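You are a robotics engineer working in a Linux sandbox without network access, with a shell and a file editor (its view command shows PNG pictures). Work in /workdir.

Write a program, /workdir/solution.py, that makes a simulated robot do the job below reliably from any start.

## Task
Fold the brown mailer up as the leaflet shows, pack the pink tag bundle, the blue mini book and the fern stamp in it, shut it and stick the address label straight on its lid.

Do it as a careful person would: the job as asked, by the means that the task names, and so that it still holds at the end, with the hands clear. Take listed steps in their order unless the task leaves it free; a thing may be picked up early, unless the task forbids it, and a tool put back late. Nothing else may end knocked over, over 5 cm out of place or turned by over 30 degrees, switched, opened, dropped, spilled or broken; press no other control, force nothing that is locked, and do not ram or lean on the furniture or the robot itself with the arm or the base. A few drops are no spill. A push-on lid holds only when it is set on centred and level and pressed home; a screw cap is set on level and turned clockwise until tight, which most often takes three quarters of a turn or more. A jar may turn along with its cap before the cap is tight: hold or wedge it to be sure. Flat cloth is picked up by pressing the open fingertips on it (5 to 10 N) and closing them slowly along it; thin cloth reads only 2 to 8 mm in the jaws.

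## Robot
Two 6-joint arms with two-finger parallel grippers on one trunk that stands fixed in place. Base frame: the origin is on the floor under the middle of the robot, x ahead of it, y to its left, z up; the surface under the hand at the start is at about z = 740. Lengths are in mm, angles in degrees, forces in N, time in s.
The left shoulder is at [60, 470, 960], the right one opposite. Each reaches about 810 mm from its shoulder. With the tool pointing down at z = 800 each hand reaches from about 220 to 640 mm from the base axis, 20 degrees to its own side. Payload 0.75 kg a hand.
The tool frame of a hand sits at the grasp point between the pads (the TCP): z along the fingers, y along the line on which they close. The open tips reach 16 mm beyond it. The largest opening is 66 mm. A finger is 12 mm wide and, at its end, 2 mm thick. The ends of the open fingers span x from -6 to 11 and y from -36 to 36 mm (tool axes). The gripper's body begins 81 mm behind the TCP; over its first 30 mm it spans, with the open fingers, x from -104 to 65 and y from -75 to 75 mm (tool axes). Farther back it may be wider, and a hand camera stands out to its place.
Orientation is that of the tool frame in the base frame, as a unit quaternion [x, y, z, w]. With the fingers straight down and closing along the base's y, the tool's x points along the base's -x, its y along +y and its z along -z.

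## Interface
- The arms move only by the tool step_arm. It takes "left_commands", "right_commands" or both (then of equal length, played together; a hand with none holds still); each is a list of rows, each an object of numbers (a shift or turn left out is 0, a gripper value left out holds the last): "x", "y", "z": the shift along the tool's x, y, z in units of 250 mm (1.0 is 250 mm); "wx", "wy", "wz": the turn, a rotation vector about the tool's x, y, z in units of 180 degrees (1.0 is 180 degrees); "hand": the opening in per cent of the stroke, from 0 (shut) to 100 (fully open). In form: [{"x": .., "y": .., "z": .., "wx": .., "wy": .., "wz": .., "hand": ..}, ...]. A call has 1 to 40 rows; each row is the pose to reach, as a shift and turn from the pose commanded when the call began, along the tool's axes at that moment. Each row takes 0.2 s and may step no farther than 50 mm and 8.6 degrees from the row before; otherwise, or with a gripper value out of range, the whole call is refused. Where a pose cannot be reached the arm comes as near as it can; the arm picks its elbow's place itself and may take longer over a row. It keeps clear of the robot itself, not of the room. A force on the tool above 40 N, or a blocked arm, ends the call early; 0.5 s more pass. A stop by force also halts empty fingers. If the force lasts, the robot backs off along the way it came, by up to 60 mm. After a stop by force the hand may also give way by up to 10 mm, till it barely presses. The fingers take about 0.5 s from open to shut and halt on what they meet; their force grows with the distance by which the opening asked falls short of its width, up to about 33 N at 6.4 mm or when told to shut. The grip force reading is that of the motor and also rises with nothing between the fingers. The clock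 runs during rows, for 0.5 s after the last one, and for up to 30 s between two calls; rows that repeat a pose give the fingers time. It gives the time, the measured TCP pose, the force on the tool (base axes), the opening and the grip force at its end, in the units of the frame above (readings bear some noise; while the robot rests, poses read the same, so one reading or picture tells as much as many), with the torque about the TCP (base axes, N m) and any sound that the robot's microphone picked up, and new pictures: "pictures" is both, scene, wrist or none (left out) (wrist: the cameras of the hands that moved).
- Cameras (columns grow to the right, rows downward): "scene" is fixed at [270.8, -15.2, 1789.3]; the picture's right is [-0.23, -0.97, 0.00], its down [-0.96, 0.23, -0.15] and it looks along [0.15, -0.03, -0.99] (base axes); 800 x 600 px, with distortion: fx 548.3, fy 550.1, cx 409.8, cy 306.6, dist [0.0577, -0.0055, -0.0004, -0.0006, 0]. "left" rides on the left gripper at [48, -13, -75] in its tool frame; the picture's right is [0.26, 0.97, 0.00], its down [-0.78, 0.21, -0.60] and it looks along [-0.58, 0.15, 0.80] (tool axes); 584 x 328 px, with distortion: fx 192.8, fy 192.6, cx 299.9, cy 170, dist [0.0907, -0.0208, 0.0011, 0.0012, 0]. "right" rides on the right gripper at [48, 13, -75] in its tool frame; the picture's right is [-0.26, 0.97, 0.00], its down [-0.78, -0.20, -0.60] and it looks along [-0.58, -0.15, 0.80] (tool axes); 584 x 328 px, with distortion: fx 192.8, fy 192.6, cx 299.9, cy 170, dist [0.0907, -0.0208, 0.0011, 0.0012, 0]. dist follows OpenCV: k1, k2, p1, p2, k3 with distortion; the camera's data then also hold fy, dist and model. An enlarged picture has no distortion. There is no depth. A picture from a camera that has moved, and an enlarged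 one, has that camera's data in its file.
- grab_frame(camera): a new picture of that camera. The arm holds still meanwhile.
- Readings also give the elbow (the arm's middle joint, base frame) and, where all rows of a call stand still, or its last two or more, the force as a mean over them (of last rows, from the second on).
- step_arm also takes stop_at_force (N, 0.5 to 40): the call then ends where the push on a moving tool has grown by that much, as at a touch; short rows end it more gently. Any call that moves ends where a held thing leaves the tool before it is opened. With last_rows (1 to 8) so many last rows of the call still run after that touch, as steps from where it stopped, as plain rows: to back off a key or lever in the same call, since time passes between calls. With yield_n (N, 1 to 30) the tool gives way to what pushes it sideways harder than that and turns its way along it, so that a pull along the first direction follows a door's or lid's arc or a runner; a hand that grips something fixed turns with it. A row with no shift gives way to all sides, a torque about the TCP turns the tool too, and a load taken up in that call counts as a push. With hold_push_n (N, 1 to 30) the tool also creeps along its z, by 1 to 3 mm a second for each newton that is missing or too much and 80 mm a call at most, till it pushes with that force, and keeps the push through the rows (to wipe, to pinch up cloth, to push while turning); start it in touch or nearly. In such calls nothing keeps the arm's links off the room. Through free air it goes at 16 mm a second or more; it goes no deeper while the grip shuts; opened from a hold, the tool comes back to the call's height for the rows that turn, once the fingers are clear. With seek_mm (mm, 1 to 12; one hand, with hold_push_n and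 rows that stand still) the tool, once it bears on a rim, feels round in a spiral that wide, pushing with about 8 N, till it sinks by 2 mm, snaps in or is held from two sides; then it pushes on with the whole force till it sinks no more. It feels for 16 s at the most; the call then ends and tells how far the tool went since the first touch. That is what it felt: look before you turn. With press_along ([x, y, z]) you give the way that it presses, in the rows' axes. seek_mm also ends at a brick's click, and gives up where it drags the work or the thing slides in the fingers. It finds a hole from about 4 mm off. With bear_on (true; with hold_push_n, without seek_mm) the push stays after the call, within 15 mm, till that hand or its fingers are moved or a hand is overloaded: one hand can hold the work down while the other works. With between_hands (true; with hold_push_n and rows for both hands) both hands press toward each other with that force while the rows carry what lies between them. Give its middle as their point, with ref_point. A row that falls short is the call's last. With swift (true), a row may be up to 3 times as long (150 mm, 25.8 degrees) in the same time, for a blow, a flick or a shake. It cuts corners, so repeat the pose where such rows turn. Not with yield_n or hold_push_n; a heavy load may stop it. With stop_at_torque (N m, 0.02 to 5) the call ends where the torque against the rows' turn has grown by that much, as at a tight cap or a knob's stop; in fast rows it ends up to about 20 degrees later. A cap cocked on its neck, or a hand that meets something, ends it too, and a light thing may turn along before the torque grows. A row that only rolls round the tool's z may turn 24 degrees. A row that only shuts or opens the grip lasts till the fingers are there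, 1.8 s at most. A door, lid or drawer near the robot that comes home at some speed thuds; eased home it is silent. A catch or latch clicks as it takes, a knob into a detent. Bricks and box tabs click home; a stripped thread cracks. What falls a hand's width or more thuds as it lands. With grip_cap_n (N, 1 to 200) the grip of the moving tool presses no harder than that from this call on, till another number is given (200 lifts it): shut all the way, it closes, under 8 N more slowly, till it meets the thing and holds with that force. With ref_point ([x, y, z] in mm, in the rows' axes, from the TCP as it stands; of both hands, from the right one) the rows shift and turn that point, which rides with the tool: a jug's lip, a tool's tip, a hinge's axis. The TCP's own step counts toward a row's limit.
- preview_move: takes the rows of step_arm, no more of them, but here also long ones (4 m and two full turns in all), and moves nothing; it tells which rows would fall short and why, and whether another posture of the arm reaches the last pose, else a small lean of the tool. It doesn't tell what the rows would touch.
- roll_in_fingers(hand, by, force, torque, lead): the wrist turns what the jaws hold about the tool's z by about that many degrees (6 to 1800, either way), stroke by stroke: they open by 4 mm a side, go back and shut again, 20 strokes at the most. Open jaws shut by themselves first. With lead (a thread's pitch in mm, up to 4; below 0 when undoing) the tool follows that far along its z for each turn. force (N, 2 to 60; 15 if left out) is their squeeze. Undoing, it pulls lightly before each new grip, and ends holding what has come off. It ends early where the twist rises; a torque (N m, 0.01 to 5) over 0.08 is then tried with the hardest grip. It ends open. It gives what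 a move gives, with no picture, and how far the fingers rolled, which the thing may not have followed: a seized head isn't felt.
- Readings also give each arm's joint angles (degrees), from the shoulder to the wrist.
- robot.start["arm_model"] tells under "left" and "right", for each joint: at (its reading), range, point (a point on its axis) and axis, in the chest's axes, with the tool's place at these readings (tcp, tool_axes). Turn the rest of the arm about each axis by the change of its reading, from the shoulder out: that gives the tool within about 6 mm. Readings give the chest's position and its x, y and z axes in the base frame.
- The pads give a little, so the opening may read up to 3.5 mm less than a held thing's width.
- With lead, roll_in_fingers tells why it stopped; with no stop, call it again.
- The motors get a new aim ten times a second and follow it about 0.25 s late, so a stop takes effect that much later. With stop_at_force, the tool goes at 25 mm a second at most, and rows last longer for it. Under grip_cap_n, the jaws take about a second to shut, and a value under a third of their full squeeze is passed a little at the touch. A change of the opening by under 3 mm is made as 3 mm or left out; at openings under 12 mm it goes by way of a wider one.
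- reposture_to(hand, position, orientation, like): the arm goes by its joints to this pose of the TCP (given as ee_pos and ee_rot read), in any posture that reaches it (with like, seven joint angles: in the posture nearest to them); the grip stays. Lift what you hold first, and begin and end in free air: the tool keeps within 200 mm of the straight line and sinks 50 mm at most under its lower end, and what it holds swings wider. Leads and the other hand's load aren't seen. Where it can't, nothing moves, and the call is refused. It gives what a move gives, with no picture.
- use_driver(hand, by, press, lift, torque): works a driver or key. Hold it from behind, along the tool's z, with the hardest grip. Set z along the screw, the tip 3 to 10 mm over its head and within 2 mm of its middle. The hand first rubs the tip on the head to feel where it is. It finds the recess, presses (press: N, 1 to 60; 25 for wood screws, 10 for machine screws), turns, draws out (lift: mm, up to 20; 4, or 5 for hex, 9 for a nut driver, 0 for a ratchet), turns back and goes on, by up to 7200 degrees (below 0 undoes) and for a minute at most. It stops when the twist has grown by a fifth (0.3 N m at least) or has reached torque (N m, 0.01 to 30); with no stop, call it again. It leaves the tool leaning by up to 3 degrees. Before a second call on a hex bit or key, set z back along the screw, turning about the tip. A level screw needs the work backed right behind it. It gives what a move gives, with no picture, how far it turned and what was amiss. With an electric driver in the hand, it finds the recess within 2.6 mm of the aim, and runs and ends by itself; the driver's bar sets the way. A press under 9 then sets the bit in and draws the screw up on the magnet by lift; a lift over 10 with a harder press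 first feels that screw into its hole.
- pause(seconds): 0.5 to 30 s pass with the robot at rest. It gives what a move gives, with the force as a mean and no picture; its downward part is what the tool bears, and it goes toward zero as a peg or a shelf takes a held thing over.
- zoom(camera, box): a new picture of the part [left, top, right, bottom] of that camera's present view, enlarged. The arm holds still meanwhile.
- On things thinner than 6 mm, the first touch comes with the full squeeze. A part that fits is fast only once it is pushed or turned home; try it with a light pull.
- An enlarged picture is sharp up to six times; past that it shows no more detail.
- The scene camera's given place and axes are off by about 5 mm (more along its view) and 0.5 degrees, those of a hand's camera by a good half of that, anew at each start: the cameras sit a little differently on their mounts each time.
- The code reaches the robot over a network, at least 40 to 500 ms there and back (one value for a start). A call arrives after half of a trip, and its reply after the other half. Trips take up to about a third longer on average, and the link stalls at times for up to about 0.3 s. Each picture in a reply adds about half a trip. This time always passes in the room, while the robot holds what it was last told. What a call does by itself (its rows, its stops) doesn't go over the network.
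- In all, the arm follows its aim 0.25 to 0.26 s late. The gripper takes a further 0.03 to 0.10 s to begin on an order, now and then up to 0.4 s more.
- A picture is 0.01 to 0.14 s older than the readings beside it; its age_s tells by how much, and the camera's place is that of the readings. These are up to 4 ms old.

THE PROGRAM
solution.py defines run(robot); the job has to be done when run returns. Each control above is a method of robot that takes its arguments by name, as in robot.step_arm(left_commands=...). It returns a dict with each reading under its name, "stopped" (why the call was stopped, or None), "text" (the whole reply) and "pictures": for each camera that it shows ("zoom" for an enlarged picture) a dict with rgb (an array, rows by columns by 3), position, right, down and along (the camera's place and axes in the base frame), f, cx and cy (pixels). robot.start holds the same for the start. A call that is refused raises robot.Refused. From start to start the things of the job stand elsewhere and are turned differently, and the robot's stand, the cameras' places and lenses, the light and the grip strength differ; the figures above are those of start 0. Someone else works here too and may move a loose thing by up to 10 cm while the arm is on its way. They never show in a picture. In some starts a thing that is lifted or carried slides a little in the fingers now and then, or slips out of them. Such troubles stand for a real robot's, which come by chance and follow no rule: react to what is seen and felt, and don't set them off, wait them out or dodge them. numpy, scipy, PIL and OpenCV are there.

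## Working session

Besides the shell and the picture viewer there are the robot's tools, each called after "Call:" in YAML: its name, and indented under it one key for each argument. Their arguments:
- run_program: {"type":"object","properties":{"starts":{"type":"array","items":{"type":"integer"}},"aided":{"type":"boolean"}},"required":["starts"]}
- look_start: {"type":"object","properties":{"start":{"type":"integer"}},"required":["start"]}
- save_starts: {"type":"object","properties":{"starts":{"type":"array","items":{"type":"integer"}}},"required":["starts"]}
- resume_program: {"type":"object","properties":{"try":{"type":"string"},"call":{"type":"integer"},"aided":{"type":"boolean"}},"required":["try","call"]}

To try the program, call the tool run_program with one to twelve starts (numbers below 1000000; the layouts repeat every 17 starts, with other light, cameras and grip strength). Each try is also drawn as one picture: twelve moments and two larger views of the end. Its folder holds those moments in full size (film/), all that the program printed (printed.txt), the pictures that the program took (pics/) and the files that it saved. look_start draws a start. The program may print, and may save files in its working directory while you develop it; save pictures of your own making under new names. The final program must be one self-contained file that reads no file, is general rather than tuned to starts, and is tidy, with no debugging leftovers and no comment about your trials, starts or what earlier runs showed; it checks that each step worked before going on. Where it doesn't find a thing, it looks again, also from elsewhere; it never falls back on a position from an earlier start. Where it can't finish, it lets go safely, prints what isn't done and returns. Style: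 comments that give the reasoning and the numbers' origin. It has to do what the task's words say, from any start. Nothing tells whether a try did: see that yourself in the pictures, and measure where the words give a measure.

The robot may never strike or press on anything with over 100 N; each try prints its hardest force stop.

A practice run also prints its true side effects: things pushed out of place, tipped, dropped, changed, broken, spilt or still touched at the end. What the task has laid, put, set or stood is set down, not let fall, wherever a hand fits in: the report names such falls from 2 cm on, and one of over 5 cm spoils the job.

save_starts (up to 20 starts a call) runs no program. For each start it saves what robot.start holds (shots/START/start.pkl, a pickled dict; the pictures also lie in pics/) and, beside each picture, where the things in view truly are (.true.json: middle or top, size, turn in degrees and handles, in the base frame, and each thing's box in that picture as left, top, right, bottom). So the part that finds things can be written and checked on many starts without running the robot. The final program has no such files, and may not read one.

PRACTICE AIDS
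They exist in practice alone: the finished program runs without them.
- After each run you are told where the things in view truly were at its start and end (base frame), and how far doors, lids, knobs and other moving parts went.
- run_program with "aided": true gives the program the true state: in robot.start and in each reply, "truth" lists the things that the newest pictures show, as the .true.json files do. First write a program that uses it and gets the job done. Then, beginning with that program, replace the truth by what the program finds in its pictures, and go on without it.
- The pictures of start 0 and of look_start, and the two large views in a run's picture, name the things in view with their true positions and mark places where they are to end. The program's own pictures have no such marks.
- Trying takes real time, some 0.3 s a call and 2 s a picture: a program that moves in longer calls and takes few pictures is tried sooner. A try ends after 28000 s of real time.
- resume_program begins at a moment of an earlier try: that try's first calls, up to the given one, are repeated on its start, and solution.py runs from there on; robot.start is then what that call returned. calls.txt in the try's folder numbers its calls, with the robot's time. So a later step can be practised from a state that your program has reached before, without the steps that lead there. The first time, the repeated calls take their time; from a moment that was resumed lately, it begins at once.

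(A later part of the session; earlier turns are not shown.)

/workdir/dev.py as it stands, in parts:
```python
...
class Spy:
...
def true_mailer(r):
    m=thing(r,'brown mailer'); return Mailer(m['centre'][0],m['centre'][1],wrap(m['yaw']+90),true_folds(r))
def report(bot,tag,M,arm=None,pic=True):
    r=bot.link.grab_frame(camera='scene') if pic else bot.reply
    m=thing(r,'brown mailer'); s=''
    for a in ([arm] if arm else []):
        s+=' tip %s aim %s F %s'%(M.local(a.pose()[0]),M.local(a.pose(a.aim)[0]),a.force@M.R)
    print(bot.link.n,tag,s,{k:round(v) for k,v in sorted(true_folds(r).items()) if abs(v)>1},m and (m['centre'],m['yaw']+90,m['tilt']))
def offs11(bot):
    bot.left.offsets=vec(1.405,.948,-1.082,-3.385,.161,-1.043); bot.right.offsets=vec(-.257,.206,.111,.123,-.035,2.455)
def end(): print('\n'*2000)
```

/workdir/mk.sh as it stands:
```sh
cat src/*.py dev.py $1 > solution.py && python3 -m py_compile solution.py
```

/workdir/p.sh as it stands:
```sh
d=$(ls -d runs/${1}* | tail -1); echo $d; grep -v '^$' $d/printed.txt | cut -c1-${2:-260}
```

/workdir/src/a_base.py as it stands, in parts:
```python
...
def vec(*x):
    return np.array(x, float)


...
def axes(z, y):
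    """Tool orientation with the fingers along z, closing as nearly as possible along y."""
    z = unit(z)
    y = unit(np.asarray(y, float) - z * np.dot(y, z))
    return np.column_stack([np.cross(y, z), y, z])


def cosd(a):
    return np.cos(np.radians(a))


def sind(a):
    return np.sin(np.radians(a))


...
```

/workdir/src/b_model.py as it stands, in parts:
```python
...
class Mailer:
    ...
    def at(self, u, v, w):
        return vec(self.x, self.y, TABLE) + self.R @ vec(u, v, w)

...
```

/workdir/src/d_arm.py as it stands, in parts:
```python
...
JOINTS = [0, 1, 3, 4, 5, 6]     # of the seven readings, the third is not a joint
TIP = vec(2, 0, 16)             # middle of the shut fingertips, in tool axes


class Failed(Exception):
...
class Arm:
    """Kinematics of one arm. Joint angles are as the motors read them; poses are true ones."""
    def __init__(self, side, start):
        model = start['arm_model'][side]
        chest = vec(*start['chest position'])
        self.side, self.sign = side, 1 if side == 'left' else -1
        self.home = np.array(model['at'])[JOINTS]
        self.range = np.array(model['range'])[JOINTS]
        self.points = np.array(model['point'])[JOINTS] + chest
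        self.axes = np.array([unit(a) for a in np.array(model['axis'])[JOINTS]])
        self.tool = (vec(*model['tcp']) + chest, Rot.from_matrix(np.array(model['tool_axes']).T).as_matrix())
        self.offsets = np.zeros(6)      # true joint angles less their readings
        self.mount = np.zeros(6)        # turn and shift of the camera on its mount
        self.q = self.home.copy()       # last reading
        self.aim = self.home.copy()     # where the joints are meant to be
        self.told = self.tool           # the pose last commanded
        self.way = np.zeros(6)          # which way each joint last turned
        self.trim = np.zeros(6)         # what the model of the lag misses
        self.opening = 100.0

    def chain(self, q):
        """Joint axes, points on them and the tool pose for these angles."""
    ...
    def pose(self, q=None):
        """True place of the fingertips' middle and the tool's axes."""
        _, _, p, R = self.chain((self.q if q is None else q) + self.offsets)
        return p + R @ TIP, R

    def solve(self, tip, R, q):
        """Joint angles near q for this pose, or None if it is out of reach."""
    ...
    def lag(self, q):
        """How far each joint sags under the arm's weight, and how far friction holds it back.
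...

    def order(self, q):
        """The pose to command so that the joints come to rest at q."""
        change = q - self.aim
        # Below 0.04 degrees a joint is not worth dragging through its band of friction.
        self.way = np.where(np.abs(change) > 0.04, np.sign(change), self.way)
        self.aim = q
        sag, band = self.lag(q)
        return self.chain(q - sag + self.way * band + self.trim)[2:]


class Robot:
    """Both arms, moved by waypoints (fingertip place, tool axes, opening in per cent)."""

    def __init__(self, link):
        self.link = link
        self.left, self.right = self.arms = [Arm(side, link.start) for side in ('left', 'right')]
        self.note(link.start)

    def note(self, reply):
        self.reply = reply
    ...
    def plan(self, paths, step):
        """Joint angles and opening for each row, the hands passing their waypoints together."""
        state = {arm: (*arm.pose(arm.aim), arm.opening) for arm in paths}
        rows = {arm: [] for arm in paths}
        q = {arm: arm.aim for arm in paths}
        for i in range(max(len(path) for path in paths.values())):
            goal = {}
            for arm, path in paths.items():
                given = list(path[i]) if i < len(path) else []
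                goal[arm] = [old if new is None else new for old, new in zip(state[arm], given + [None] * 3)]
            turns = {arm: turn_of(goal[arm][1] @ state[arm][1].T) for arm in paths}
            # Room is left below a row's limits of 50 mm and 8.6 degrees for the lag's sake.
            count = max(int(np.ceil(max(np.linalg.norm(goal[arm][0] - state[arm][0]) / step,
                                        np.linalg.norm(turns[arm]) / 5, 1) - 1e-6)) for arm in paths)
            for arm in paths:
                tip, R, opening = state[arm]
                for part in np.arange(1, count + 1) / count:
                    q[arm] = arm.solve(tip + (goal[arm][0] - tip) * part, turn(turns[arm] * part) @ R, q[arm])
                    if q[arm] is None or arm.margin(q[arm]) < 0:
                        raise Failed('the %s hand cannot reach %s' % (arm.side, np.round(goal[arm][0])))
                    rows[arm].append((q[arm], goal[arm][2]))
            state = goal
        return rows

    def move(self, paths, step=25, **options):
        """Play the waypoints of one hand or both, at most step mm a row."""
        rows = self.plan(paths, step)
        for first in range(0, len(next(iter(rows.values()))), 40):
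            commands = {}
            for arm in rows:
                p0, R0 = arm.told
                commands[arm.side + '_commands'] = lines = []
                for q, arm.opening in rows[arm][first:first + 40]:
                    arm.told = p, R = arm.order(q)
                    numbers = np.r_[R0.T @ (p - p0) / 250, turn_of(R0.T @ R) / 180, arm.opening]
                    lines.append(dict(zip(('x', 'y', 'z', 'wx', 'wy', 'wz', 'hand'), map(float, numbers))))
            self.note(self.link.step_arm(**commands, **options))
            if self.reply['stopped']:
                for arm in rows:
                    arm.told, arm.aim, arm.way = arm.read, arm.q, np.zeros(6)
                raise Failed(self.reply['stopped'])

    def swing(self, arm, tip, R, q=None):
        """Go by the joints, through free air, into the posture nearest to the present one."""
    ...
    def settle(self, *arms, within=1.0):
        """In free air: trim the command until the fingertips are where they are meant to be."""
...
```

Call:
run_program:
  starts: [11]
  aided: true

```text
start 11: the program ran to its end; ended at 67 s after 52 calls; force stops 0; side effects: none; picture: runs/009_start11/film.png
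truly, at the start (base frame, mm): brown mailer middle [289.0, -8.0, 741.0], turned -91.0 degrees; pink tag bundle middle [397.0, 358.0, 748.0], turned -95.0 degrees; brown mailer inside top [293.0, -8.0, 743.0], turned -91.0 degrees; blue mini book middle [518.0, 405.0, 748.0], turned 115.0 degrees; fern stamp middle [317.0, 384.0, 748.0], turned 22.0 degrees; address label middle [415.0, -287.0, 815.0], turned -93.0 degrees; brown mailer left inner wall middle [291.0, 202.0, 741.0], turned to 0.0 degrees (shut 90.0, open 0.0); brown mailer left wall top middle [290.0, 162.0, 741.0], turned to 0.0 degrees (shut 90.0, open 0.0); brown mailer front wall middle [191.0, -7.0, 741.0], turned to 0.0 degrees (shut 90.0, open 0.0); brown mailer back wall middle [387.0, -9.0, 741.0], turned to -0.0 degrees (shut 90.0, open 0.0); brown mailer right outer wall middle [287.0, -138.0, 741.0], turned to 0.0 degrees (shut 90.0, open 0.0); brown mailer left outer wall middle [290.0, 122.0, 741.0], turned to 0.0 degrees (shut 90.0, open 0.0); brown mailer right front ear middle [191.0, -124.0, 741.0], turned to -0.0 degrees (shut 90.0, open 0.0); brown mailer right back ear middle [384.0, -126.0, 741.0], turned to 0.0 degrees (shut 90.0, open 0.0); brown mailer left front ear middle [193.0, 111.0, 741.0], turned to -0.0 degrees (shut 90.0, open 0.0); brown mailer left back ear middle [386.0, 109.0, 741.0], turned to 0.0 degrees (shut 90.0, open 0.0)
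truly, at the end (base frame, mm): brown mailer middle [289.0, -8.0, 741.0], turned -91.0 degrees; pink tag bundle middle [397.0, 358.0, 748.0], turned -95.0 degrees; brown mailer inside top [293.0, -8.0, 743.0], turned -91.0 degrees; blue mini book middle [518.0, 405.0, 748.0], turned 115.0 degrees; fern stamp middle [317.0, 384.0, 748.0], turned 22.0 degrees; address label middle [415.0, -287.0, 815.0], turned -93.0 degrees; brown mailer left lid wing middle [484.0, 100.0, 741.0], turned to 0.0 degrees (shut 90.0, open 0.0); brown mailer left back ear middle [386.0, 109.0, 741.0], turned to 0.0 degrees (shut 90.0, open 0.0); brown mailer left inner wall middle [291.0, 202.0, 741.0], turned to 0.0 degrees (shut 90.0, open 0.0); brown mailer left wall top middle [290.0, 162.0, 741.0], turned to 0.0 degrees (shut 90.0, open 0.0); brown mailer lid middle [483.0, -10.0, 741.0], turned to -0.0 degrees (shut 90.0, open 0.0); brown mailer left outer wall middle [290.0, 122.0, 741.0], turned to 0.0 degrees (shut 90.0, open 0.0); brown mailer tuck flap middle [576.0, -11.0, 741.0], turned to -0.0 degrees (shut 90.0, open 0.0); brown mailer back wall middle [387.0, -9.0, 741.0], turned to -0.0 degrees (shut 90.0, open 0.0); brown mailer left front ear middle [193.0, 111.0, 741.0], turned to -0.0 degrees (shut 90.0, open 0.0); brown mailer right lid wing middle [482.0, -119.0, 741.0], turned to 0.0 degrees (shut 90.0, open 0.0)
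truly, parts that move: brown mailer left inner wall turns from 90 (shut) to 0 (open) degrees: 0 at the start, 0 to 0 on the way, 0 at the end; brown mailer left wall top turns from 90 (shut) to 0 (open) degrees: 0 at the start, 0 to 0 on the way, 0 at the end; brown mailer front wall turns from 90 (shut) to 0 (open) degrees: 0 at the start, 0 to 0 on the way, 0 at the end; brown mailer back wall turns from 90 (shut) to 0 (open) degrees: -0 at the start, -0 to -0 on the way, -0 at the end; brown mailer right outer wall turns from 90 (shut) to 0 (open) degrees: 0 at the start, 0 to 0 on the way, 0 at the end; brown mailer left outer wall turns from 90 (shut) to 0 (open) degrees: 0 at the start, 0 to 0 on the way, 0 at the end; brown mailer right front ear turns from 90 (shut) to 0 (open) degrees: -0 at the start, -0 to -0 on the way, -0 at the end; brown mailer right back ear turns from 90 (shut) to 0 (open) degrees: 0 at the start, 0 to 0 on the way, 0 at the end
4, 0, -14] [ 2.  -0.3  1.9] [-0.03, 2.98, 8.97] [-0.34, -1.75, 0.03, 0.06, 0.64, 0.17]
[0, -4, -14] [ 3.  -0.   1.4] [-20.56, 14.38, 26.81] [-0.87, -1.78, 0.28, -0.48, 1.61, 0.21]
[0, 0, -14] [ 3.  -0.1  2.2] [-3.79, 3.68, 11.98] [-0.39, -1.73, -0.06, -0.54, 1.54, 0.27]
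[0, 0, -8] [ 2.2 -0.3  1.6] [0.91, 0.34, 4.12] [-0.19, -1.08, 0.09, -0.04, 0.62, -0.26]
[0, 0, -2] [ 2.6 -0.3  2.5] [4.73, -2.49, -2.33] [-0.09, -0.43, -0.13, 0.07, 0.1, -0.09]
FAILED the left hand cannot reach [500. 200. 790.]
```

```bash
cd /workdir && sh p.sh
```

```text
runs/009_start11
[0, 0, -3] [ 1.7  0.3 -2.5] [-5.53, 3.46, 2.35] [-0.09, 0.24, -0.59, -0.11, 0.45, 0.13]
[0, 0, -8] [ 1.7  0.3 -2.5] [-9.53, 6.1, 8.78] [-0.09, -0.33, -0.56, -0.11, 0.98, 0.13]
[0, 0, -14] [ 2.1  0.5 -3. ] [-14.0, 9.2, 17.82] [-0.09, -0.92, -0.59, -0.21, 1.61, 0.13]
[4, 0, -14] [ 2.3 -0.  -2.6] [-17.13, 8.89, 18.84] [0.14, -1.43, 0.37, -0.11, 1.26, 0.06]
[0, 4, -14] [ 2.1  0.1 -2.4] [2.44, -2.95, 5.67] [0.29, -1.26, -0.05, -0.11, 0.4, -0.29]
[-4, 0, -14] [ 2.   0.5 -2.8] [5.07, -1.93, 4.65] [-0.32, -1.23, -0.03, -0.21, 0.05, -0.2]
[0, -4, -14] [ 1.9 -0.1 -3. ] [-14.8, 10.37, 18.0] [-0.37, -1.19, -0.03, -0.31, 1.42, -0.05]
[0, 0, -14] [ 2.   0.5 -2.9] [0.82, -1.99, 6.91] [-0.09, -1.42, 0.41, -0.21, 0.41, 0.13]
[0, 0, -8] [ 0.2  1.6 -2.5] [-0.29, -0.52, -1.29] [-0.09, -0.83, 0.44, -0.21, 0.28, 0.13]
[0, 0, -2] [-1.8  2.8 -2.4] [4.41, -2.94, -4.05] [-0.09, -0.15, 0.4, -0.21, 0.24, 0.13]
[0, 0, -3] [ 2.4 -0.1  2.1] [-9.02, 5.98, 11.12] [-0.09, -0.57, 0.01, 0.08, 0.05, -0.36]
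[0, 0, -8] [2.4 0.1 1.7] [-14.45, 9.25, 18.83] [-0.29, -1.08, 0.19, 0.26, 0.62, -0.25]
[0, 0, -14] [ 2.3 -0.2  1.3] [-19.21, 12.53, 26.98] [-0.39, -1.73, 0.34, 0.15, 1.23, -0.32]
[4, 0, -14] [ 2.6 -0.3  1.7] [-22.65, 12.44, 27.03] [-0.45, -1.72, 0.36, -0.16, 2.22, -0.02]
[0, 4, -14] [ 2.2 -0.3  2.1] [-2.68, 1.8, 10.42] [0.08, -1.69, 0.01, 0.1, 1.16, 0.22]
[-4, 0, -14] [ 2.  -0.3  1.9] [-0.03, 2.98, 8.97] [-0.34, -1.75, 0.03, 0.06, 0.64, 0.17]
[0, -4, -14] [ 3.  -0.   1.4] [-20.56, 14.38, 26.81] [-0.87, -1.78, 0.28, -0.48, 1.61, 0.21]
[0, 0, -14] [ 3.  -0.1  2.2] [-3.79, 3.68, 11.98] [-0.39, -1.73, -0.06, -0.54, 1.54, 0.27]
[0, 0, -8] [ 2.2 -0.3  1.6] [0.91, 0.34, 4.12] [-0.19, -1.08, 0.09, -0.04, 0.62, -0.26]
[0, 0, -2] [ 2.6 -0.3  2.5] [4.73, -2.49, -2.33] [-0.09, -0.43, -0.13, 0.07, 0.1, -0.09]
FAILED the left hand cannot reach [500. 200. 790.]
```

```bash
cd /workdir && cat > t3.py <<'EOF'
import pickle,glob
for f in sorted(glob.glob('src/*.py')): exec(open(f).read())
np.set_printoptions(precision=3,suppress=True,linewidth=200)
D=pickle.load(open('runs/009_start11/log.pkl','rb')); S=pickle.load(open('shots/11/start.pkl','rb'))
a=Arm('left',S); E=[];T=[];T2=[]
for q,aim,told,F,Tq,way in D:
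    qc=a.solve(told[0]+told[1]@TIP,told[1],q)
    ax,pt,p,R=a.chain(q); J=np.vstack([np.cross(ax,p-pt).T/1000,ax.T])
    T.append(J.T@np.r_[F,Tq]);T2.append(J.T@np.r_[F,0,0,0]); E.append(q-qc-a.lag(q)[0])
E,T,T2=map(np.array,(E,T,T2))
for j in range(6):
  for TT in (T,T2):
    Xm=np.c_[E[:,j],np.ones(len(E))]; c=np.linalg.lstsq(Xm,TT[:,j],rcond=None)[0]; print(j,'Nm/deg',c,'res',np.std(Xm@c-TT[:,j]).round(3),'sdT',TT[:,j].std().round(3),end='   |  ')
  print()
print(np.c_[E,T2][:20].round(2))
EOF
python3 t3.py
```

```text
0 Nm/deg [ 0.976 -0.104] res 0.255 sdT 0.527   |  0 Nm/deg [ 0.995 -0.111] res 0.287 sdT 0.551   |  
1 Nm/deg [ 2.681 -1.069] res 1.173 sdT 2.876   |  1 Nm/deg [ 2.738 -1.159] res 1.258 sdT 2.961   |  
2 Nm/deg [ 2.812 -0.114] res 1.1 sdT 1.8   |  2 Nm/deg [ 2.787 -0.261] res 1.15 sdT 1.821   |  
3 Nm/deg [0.281 0.051] res 0.332 sdT 0.335   |  3 Nm/deg [0.143 0.053] res 0.3 sdT 0.301   |  
4 Nm/deg [ 2.639 -0.839] res 1.025 sdT 1.862   |  4 Nm/deg [ 2.61  -0.905] res 1.131 sdT 1.908   |  
5 Nm/deg [0.108 0.052] res 0.074 sdT 0.086   |  5 Nm/deg [ 0. -0.] res 0.001 sdT 0.001   |  
[[-0.28 -0.56 -0.12  0.14  0.69 -0.22 -0.06  0.11  1.74 -0.06  1.3  -0.  ]
 [-0.28 -1.13 -0.09  0.14  1.22 -0.22 -0.17 -2.25  1.83 -0.08  2.26 -0.  ]
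 [-0.28 -1.72 -0.13  0.04  1.86 -0.22 -0.36 -5.82  1.48 -0.11  3.34 -0.  ]
 [ 0.55 -2.23  0.83  0.14  1.16  0.41  0.62 -5.85  2.11  0.2   3.87 -0.  ]
 [ 0.7  -0.34 -0.53  0.14  0.64  0.06  0.66 -3.66 -2.75  0.29 -0.72 -0.  ]
 [-0.51 -0.31 -0.51  0.04  0.29 -0.55 -0.49 -3.49 -3.13 -0.08 -1.09  0.  ]
 [-0.55 -1.99  0.43 -0.06  1.31 -0.4  -0.65 -5.66  1.88 -0.22  3.6  -0.  ]
 [ 0.32 -0.5  -0.07  0.04  0.65  0.48  0.66 -3.92 -2.38  0.28 -0.35 -0.  ]
 [ 0.32  0.1  -0.03  0.04  0.18  0.48  0.31  0.66  0.32  0.09  0.   -0.  ]
 [ 0.32  0.77 -0.07  0.04  0.13  0.48  0.13  1.01 -0.89  0.05 -1.06  0.  ]
 [-0.37 -1.37  0.6  -0.19  0.3  -0.01 -0.39 -3.56  1.02 -0.23  1.77 -0.  ]
 [-0.57 -1.87  0.78 -0.01  0.87  0.1  -0.49 -6.22  1.35 -0.25  2.94 -0.  ]
 [-0.67 -2.52  0.92 -0.11  1.49  0.03 -0.75 -9.22  1.35 -0.19  4.04 -0.  ]
 [-0.13 -2.51  0.95  0.11  2.11 -0.37  0.17 -8.62  2.5  -0.41  4.75 -0.  ]
 [ 0.41 -0.85 -0.29 -0.17  1.42  0.57 -0.13 -4.62 -1.45  0.55  0.99  0.  ]
 [-0.62 -0.92 -0.27 -0.21  0.89  0.52 -1.33 -4.33 -1.92  0.51  0.33  0.  ]
 [-1.15 -2.57  0.86 -0.21  1.49 -0.14 -1.25 -8.81  2.02 -0.46  4.12 -0.  ]
 [-0.07 -0.9  -0.35 -0.27  1.42  0.62 -0.69 -5.1  -1.27  0.44  1.13  0.  ]
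 [ 0.13 -0.24 -0.2   0.23  0.51 -0.61 -0.38 -2.22 -1.31  0.39  0.07  0.  ]
 [ 0.23  0.4  -0.42  0.34 -0.02 -0.44 -0.08  0.15 -1.34  0.36 -0.77  0.  ]]
```

```bash
cd /workdir && cat > t3.py <<'EOF'
import pickle,glob
for f in sorted(glob.glob('src/*.py')): exec(open(f).read())
np.set_printoptions(precision=3,suppress=True,linewidth=200)
D=pickle.load(open('runs/009_start11/log.pkl','rb')); S=pickle.load(open('shots/11/start.pkl','rb'))
D=[d[:5] for d in D]
a=Arm('left',S)
for rows,kw,r in pickle.load(open('runs/007_start11/log.pkl','rb')):
    if 'left' in rows: D.append((np.array(r['left_joint angles'])[JOINTS],None,rows['left'][-1][:2],r['left_contact_force'],r['left_wrist_torque']))
A=[];b=[];A2=[];b2=[]
for q,aim,told,F,Tq in D:
    qc=a.solve(told[0]+told[1]@TIP,told[1],q)
    ax,pt,p,R=a.chain(q); J=np.vstack([np.cross(ax,p-pt).T/1000,ax.T]); E=q-qc; G=a.lag(q)[0]/0.15
    P=np.linalg.pinv(J[:3].T); A.append(np.c_[P*E,(P*G)[:,1:3]]); b.append(F)
    P=np.linalg.pinv(J.T); A2.append(np.c_[P*E,(P*G)[:,1:3]]); b2.append(np.r_[F,Tq])
for A_,b_ in ((A,b),(A2,b2)):
    A_=np.vstack(A_); b_=np.concatenate(b_); c=np.linalg.lstsq(A_,b_,rcond=None)[0]; print(c,np.std(A_@c-b_),b_.std())
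EOF
python3 t3.py
```

```text
[  0.899   1.887   3.46    3.601   3.691 917.985  -0.264  -0.627] 1.8815731776945215 5.507186300518145
[ 0.888  2.67   0.809  0.019  0.692  0.02  -0.39  -0.153] 1.6850845288068677 3.8986757154233347
```

```bash
cd /workdir && python3 - <<'EOF'
s=open('src/d_arm.py').read()
s=s.replace("""TIP = vec(2, 0, 16)             # middle of the shut fingertips, in tool axes
""","""TIP = vec(2, 0, 16)             # middle of the shut fingertips, in tool axes
STIFFNESS = vec(0.9, 4.6, 4.0, 0.3, 1.2, 0.2)       # of the joints, N m for each degree
""")
s=s.replace("""        self.opening = 100.0
""","""        self.opening = 100.0
        self.push = np.zeros(3)         # the force that the fingertips are to exert
""")
s=s.replace('''    def order(self, q):
        """The pose to command so that the joints come to rest at q."""
        change = q - self.aim
        # Below 0.04 degrees a joint is not worth dragging through its band of friction.
        self.way = np.where(np.abs(change) > 0.04, np.sign(change), self.way)
        self.aim = q
        sag, band = self.lag(q)
        return self.chain(q - sag + self.way * band + self.trim)[2:]
''','''    def order(self, q):
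        """The pose to command so that the joints come to rest at q, exerting self.push."""
        change = q - self.aim
        # Below 0.04 degrees a joint is not worth dragging through its band of friction.
        self.way = np.where(np.abs(change) > 0.04, np.sign(change), self.way)
        self.aim = q
        sag, band = self.lag(q)
        joint_axes, points, p, R = self.chain(q)
        strain = np.cross(joint_axes, p + R @ TIP - points) @ self.push / 1000 / STIFFNESS
        return self.chain(q - sag + self.way * band + strain + self.trim)[2:]
''')
s=s.replace("state = {arm: (*arm.pose(arm.aim), arm.opening) for arm in paths}","state = {arm: (*arm.pose(arm.aim), arm.opening, arm.push) for arm in paths}")
s=s.replace("given + [None] * 3)]","given + [None] * 4)]")
s=s.replace("""                                        np.linalg.norm(turns[arm]) / 5, 1) - 1e-6)) for arm in paths)""","""                                        np.linalg.norm(goal[arm][3] - state[arm][3]) / 3,
                                        np.linalg.norm(turns[arm]) / 5, 1) - 1e-6)) for arm in paths)""")
s=s.replace("tip, R, opening = state[arm]","tip, R, _, push = state[arm]")
s=s.replace("rows[arm].append((q[arm], goal[arm][2]))","rows[arm].append((q[arm], goal[arm][2], push + (goal[arm][3] - push) * part))")
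s=s.replace("for q, arm.opening in rows","for q, arm.opening, arm.push in rows")
s=s.replace("arm.told, arm.aim, arm.way = arm.read, arm.q, np.zeros(6)","arm.told, arm.aim, arm.way, arm.push = arm.read, arm.q, np.zeros(6), np.zeros(3)")
s=s.replace("(fingertip place, tool axes, opening in per cent)","(fingertip place, tool axes, opening in per cent, push)")
open('src/d_arm.py','w').write(s)
EOF
cat > e5.py <<'EOF'
def run(link):
    bot=Robot(Spy(link)); offs11(bot); M=true_mailer(link.start); L,Rr=bot.left,bot.right; B=M.R
    try:
        RH=B@axes([0,sind(35),-cosd(35)],[1,0,0])
        bot.swing(Rr,M.at(95,-30,60),RH); bot.move({Rr:[(M.at(95,-30,12),None,0)]}); bot.settle(Rr); report(bot,'hold hover',M,Rr,False)
        bot.move({Rr:[(M.at(95,-30,3),),(None,None,None,-14*Z)]},step=4); report(bot,'hold',M,Rr,False)
        R=B@axes([0,-cosd(58),-sind(58)],[0,-1,0])
        bot.swing(L,M.at(95,152,50),R); bot.move({L:[(M.at(95,151,8),None,0)]}); report(bot,'hover',M,L,False); bot.settle(L); report(bot,'hover',M,L,False)
        bot.move({L:[(M.at(95,150,0),None,None,-2*Z)]},step=3); report(bot,'down',M,L,False)
        bot.move({L:[(M.at(95,146,0),None,None,B@vec(0,-6,-2))]+[(None,None,None,B@vec(0,-6,f)) for f in (-1,0,1,2)]+[()]},step=1); report(bot,'pre',M,L)
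        arc=lambda a,rad,f:(M.at(95,89.7+rad*cosd(a),0.5+rad*sind(a)),None,None,-f*B@vec(0,cosd(a),sind(a)))
        for a0 in (0,15,30):
            bot.move({L:[arc(a,56,5) for a in range(a0+3,a0+16,3)]}); report(bot,a0+15,M,L)
        bot.move({L:[arc(45,70,0),(M.at(95,165,30),)]}); report(bot,'off',M,L)
        for v in (110,95,80,65,50):
            bot.move({L:[(M.at(95,155,4),),(M.at(95,130,4),),(M.at(95,v+15,20),),(M.at(95,v,28),)]},step=10); report(bot,('push',v),M,L)
            bot.move({L:[(M.at(95,v+20,35),),(M.at(95,155,30),)]}); report(bot,'off',M,L)
        link.pause(seconds=10); report(bot,'10s',M)
        link.pause(seconds=30); report(bot,'40s',M)
    except Failed as e: print('FAILED',e)
    end()
EOF
sh mk.sh e5.py
```

```text
(no output)
```

Call:
run_program:
  starts: [11]
  aided: true

```text
start 11: the program ran to its end; ended at 87 s after 43 calls; force stops 0; side effects: parcel back is still touched; picture: runs/010_start11/film.png
truly, at the start (base frame, mm): brown mailer middle [289.0, -8.0, 741.0], turned -91.0 degrees; pink tag bundle middle [397.0, 358.0, 748.0], turned -95.0 degrees; brown mailer inside top [293.0, -8.0, 743.0], turned -91.0 degrees; blue mini book middle [518.0, 405.0, 748.0], turned 115.0 degrees; fern stamp middle [317.0, 384.0, 748.0], turned 22.0 degrees; address label middle [415.0, -287.0, 815.0], turned -93.0 degrees; brown mailer left inner wall middle [291.0, 202.0, 741.0], turned to 0.0 degrees (shut 90.0, open 0.0); brown mailer left wall top middle [290.0, 162.0, 741.0], turned to 0.0 degrees (shut 90.0, open 0.0); brown mailer front wall middle [191.0, -7.0, 741.0], turned to 0.0 degrees (shut 90.0, open 0.0); brown mailer back wall middle [387.0, -9.0, 741.0], turned to -0.0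 degrees (shut 90.0, open 0.0); brown mailer right outer wall middle [287.0, -138.0, 741.0], turned to 0.0 degrees (shut 90.0, open 0.0); brown mailer left outer wall middle [290.0, 122.0, 741.0], turned to 0.0 degrees (shut 90.0, open 0.0); brown mailer right front ear middle [191.0, -124.0, 741.0], turned to -0.0 degrees (shut 90.0, open 0.0); brown mailer right back ear middle [384.0, -126.0, 741.0], turned to 0.0 degrees (shut 90.0, open 0.0); brown mailer left front ear middle [193.0, 111.0, 741.0], turned to -0.0 degrees (shut 90.0, open 0.0); brown mailer left back ear middle [386.0, 109.0, 741.0], turned to 0.0 degrees (shut 90.0, open 0.0)
truly, at the end (base frame, mm): brown mailer middle [290.0, -9.0, 742.0], turned -91.0 degrees; pink tag bundle middle [397.0, 358.0, 748.0], turned -95.0 degrees; brown mailer inside top [294.0, -9.0, 743.0], turned -91.0 degrees; blue mini book middle [518.0, 405.0, 748.0], turned 115.0 degrees; fern stamp middle [317.0, 384.0, 748.0], turned 22.0 degrees; address label middle [415.0, -287.0, 815.0], turned -93.0 degrees; brown mailer back wall middle [388.0, -10.0, 741.0], turned to -0.0 degrees (shut 90.0, open 0.0); brown mailer left back ear middle [388.0, 108.0, 742.0], turned to 0.8 degrees (shut 90.0, open 0.0); brown mailer right back ear middle [385.0, -128.0, 742.0], turned to 0.0 degrees (shut 90.0, open 0.0); brown mailer left wall top middle [292.0, 161.0, 742.0], turned to -0.0 degrees (shut 90.0, open 0.0); brown mailer lid middle [484.0, -11.0, 741.0], turned to 0.0 degrees (shut 90.0, open 0.0); brown mailer left outer wall middle [291.0, 121.0, 742.0], turned to 0.0 degrees (shut 90.0, open 0.0); brown mailer left inner wall middle [292.0, 200.0, 742.0], turned to -0.0 degrees (shut 90.0, open 0.0); brown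 mailer right lid wing middle [483.0, -121.0, 742.0], turned to 0.0 degrees (shut 90.0, open 0.0); brown mailer left lid wing middle [486.0, 98.0, 742.0], turned to 0.0 degrees (shut 90.0, open 0.0); brown mailer right outer wall middle [288.0, -139.0, 742.0], turned to 0.0 degrees (shut 90.0, open 0.0)
truly, parts that move: brown mailer left inner wall turns from 90 (shut) to 0 (open) degrees: 0 at the start, 0 to 0 on the way, -0 at the end; brown mailer left wall top turns from 90 (shut) to 0 (open) degrees: 0 at the start, 0 to 0 on the way, -0 at the end; brown mailer front wall turns from 90 (shut) to 0 (open) degrees: 0 at the start, 0 to 0 on the way, 0 at the end; brown mailer back wall turns from 90 (shut) to 0 (open) degrees: -0 at the start, -0 to -0 on the way, -0 at the end; brown mailer right outer wall turns from 90 (shut) to 0 (open) degrees: 0 at the start, 0 to 0 on the way, 0 at the end; brown mailer left outer wall turns from 90 (shut) to 0 (open) degrees: 0 at the start, 0 to 0 on the way, 0 at the end; brown mailer right front ear turns from 90 (shut) to 0 (open) degrees: -0 at the start, -0 to -0 on the way, -0 at the end; brown mailer right back ear turns from 90 (shut) to 0 (open) degrees: 0 at the start, 0 to 0 on the way, 0 at the end
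[95.6 65.9 27.5] aim [95. 65. 28.] F [-4.5  4.3  2.1] {} ([289.0, -9.0, 742.0], -1.0, 0)
35 off  tip [ 95.7 155.1  30.6] aim [ 95. 155.  30.] F [ 4.5 -3.2 -2.7] {} ([289.0, -9.0, 742.0], -1.0, 0)
37 ('push', 50)  tip [94.6 50.8 27.5] aim [95. 50. 28.] F [-4.3  4.5  1.1] {} ([289.0, -9.0, 742.0], -1.0, 0)
39 off  tip [ 95.9 155.2  30.9] aim [ 95. 155.  30.] F [ 4.6 -3.3 -3.9] {} ([289.0, -9.0, 742.0], -1.0, 0)
40 10s  {} ([290.0, -9.0, 742.0], -1.0, 0)
41 40s  {} ([290.0, -9.0, 742.0], -1.0, 0)
```

```bash
cd /workdir && sh p.sh
```

```text
runs/010_start11
3 hold hover  tip [ 95.3 -29.9  11.4] aim [ 95. -30.  12.] F [-4.5 -3.4  2.7] {} ([289.0, -8.0, 741.0], -1.0, 0)
4 hold  tip [ 96.4 -29.    3.1] aim [ 95. -30.   3.] F [-4.2 -0.8 16. ] {} ([289.0, -8.0, 742.0], -1.0, 0)
6 hover  tip [ 92.4 148.3   7.8] aim [ 95. 151.   8.] F [-4.1  2.8  2.8] {} ([289.0, -8.0, 742.0], -1.0, 0)
8 hover  tip [ 95.  151.1   8.7] aim [ 95. 151.   8.] F [ 4.3 -4.  -3.5] {} ([289.0, -8.0, 742.0], -1.0, 0)
9 down  tip [ 94.8 151.7  -1.8] aim [ 95. 150.  -0.] F [-3.5  3.5  5. ] {} ([289.0, -8.0, 742.0], -1.0, 0)
11 pre  tip [ 96.2 146.3  -0.6] aim [ 95. 146.   0.] F [-2.1 13.8  3.8] {} ([289.0, -9.0, 742.0], -1.0, 0)
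13 15  tip [ 86.1 129.6  18.2] aim [ 95.  143.8  15. ] F [ 0.9 -0.5 -4.1] {} ([289.0, -9.0, 742.0], -1.0, 0)
15 30  tip [ 86.5 128.1  29.5] aim [ 95.  138.2  28.5] F [-0.6  0.8 -3.7] {} ([289.0, -9.0, 742.0], -1.0, 0)
17 45  tip [ 88.  122.6  39.2] aim [ 95.  129.3  40.1] F [-0.6  0.9 -3.6] {} ([289.0, -9.0, 742.0], -1.0, 0)
19 off  tip [ 95.6 166.5  29.2] aim [ 95. 165.  30.] F [ 0.8 -1.1  2.9] {} ([289.0, -9.0, 742.0], -1.0, 0)
21 ('push', 110)  tip [ 95.2 110.8  28.5] aim [ 95. 110.  28.] F [-0.2  1.6 -3.4] {} ([289.0, -9.0, 742.0], -1.0, 0)
23 off  tip [ 94.5 154.8  29.9] aim [ 95. 155.  30.] F [ 5.1 -3.8 -2.7] {} ([289.0, -9.0, 742.0], -1.0, 0)
25 ('push', 95)  tip [96.7 95.4 29.3] aim [95. 95. 28.] F [ 1.1  0.5 -3.5] {} ([289.0, -9.0, 742.0], -1.0, 0)
27 off  tip [ 95.9 155.   31. ] aim [ 95. 155.  30.] F [ 5.  -3.9 -3.6] {} ([289.0, -9.0, 742.0], -1.0, 0)
29 ('push', 80)  tip [96.4 81.  28.6] aim [95. 80. 28.] F [-3.2  3.7  1.6] {} ([289.0, -9.0, 742.0], -1.0, 0)
31 off  tip [ 96.1 155.5  31.4] aim [ 95. 155.  30.] F [ 5.2 -3.5 -4.4] {} ([289.0, -9.0, 742.0], -1.0, 0)
33 ('push', 65)  tip [95.6 65.9 27.5] aim [95. 65. 28.] F [-4.5  4.3  2.1] {} ([289.0, -9.0, 742.0], -1.0, 0)
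35 off  tip [ 95.7 155.1  30.6] aim [ 95. 155.  30.] F [ 4.5 -3.2 -2.7] {} ([289.0, -9.0, 742.0], -1.0, 0)
37 ('push', 50)  tip [94.6 50.8 27.5] aim [95. 50. 28.] F [-4.3  4.5  1.1] {} ([289.0, -9.0, 742.0], -1.0, 0)
39 off  tip [ 95.9 155.2  30.9] aim [ 95. 155.  30.] F [ 4.6 -3.3 -3.9] {} ([289.0, -9.0, 742.0], -1.0, 0)
40 10s  {} ([290.0, -9.0, 742.0], -1.0, 0)
41 40s  {} ([290.0, -9.0, 742.0], -1.0, 0)
```

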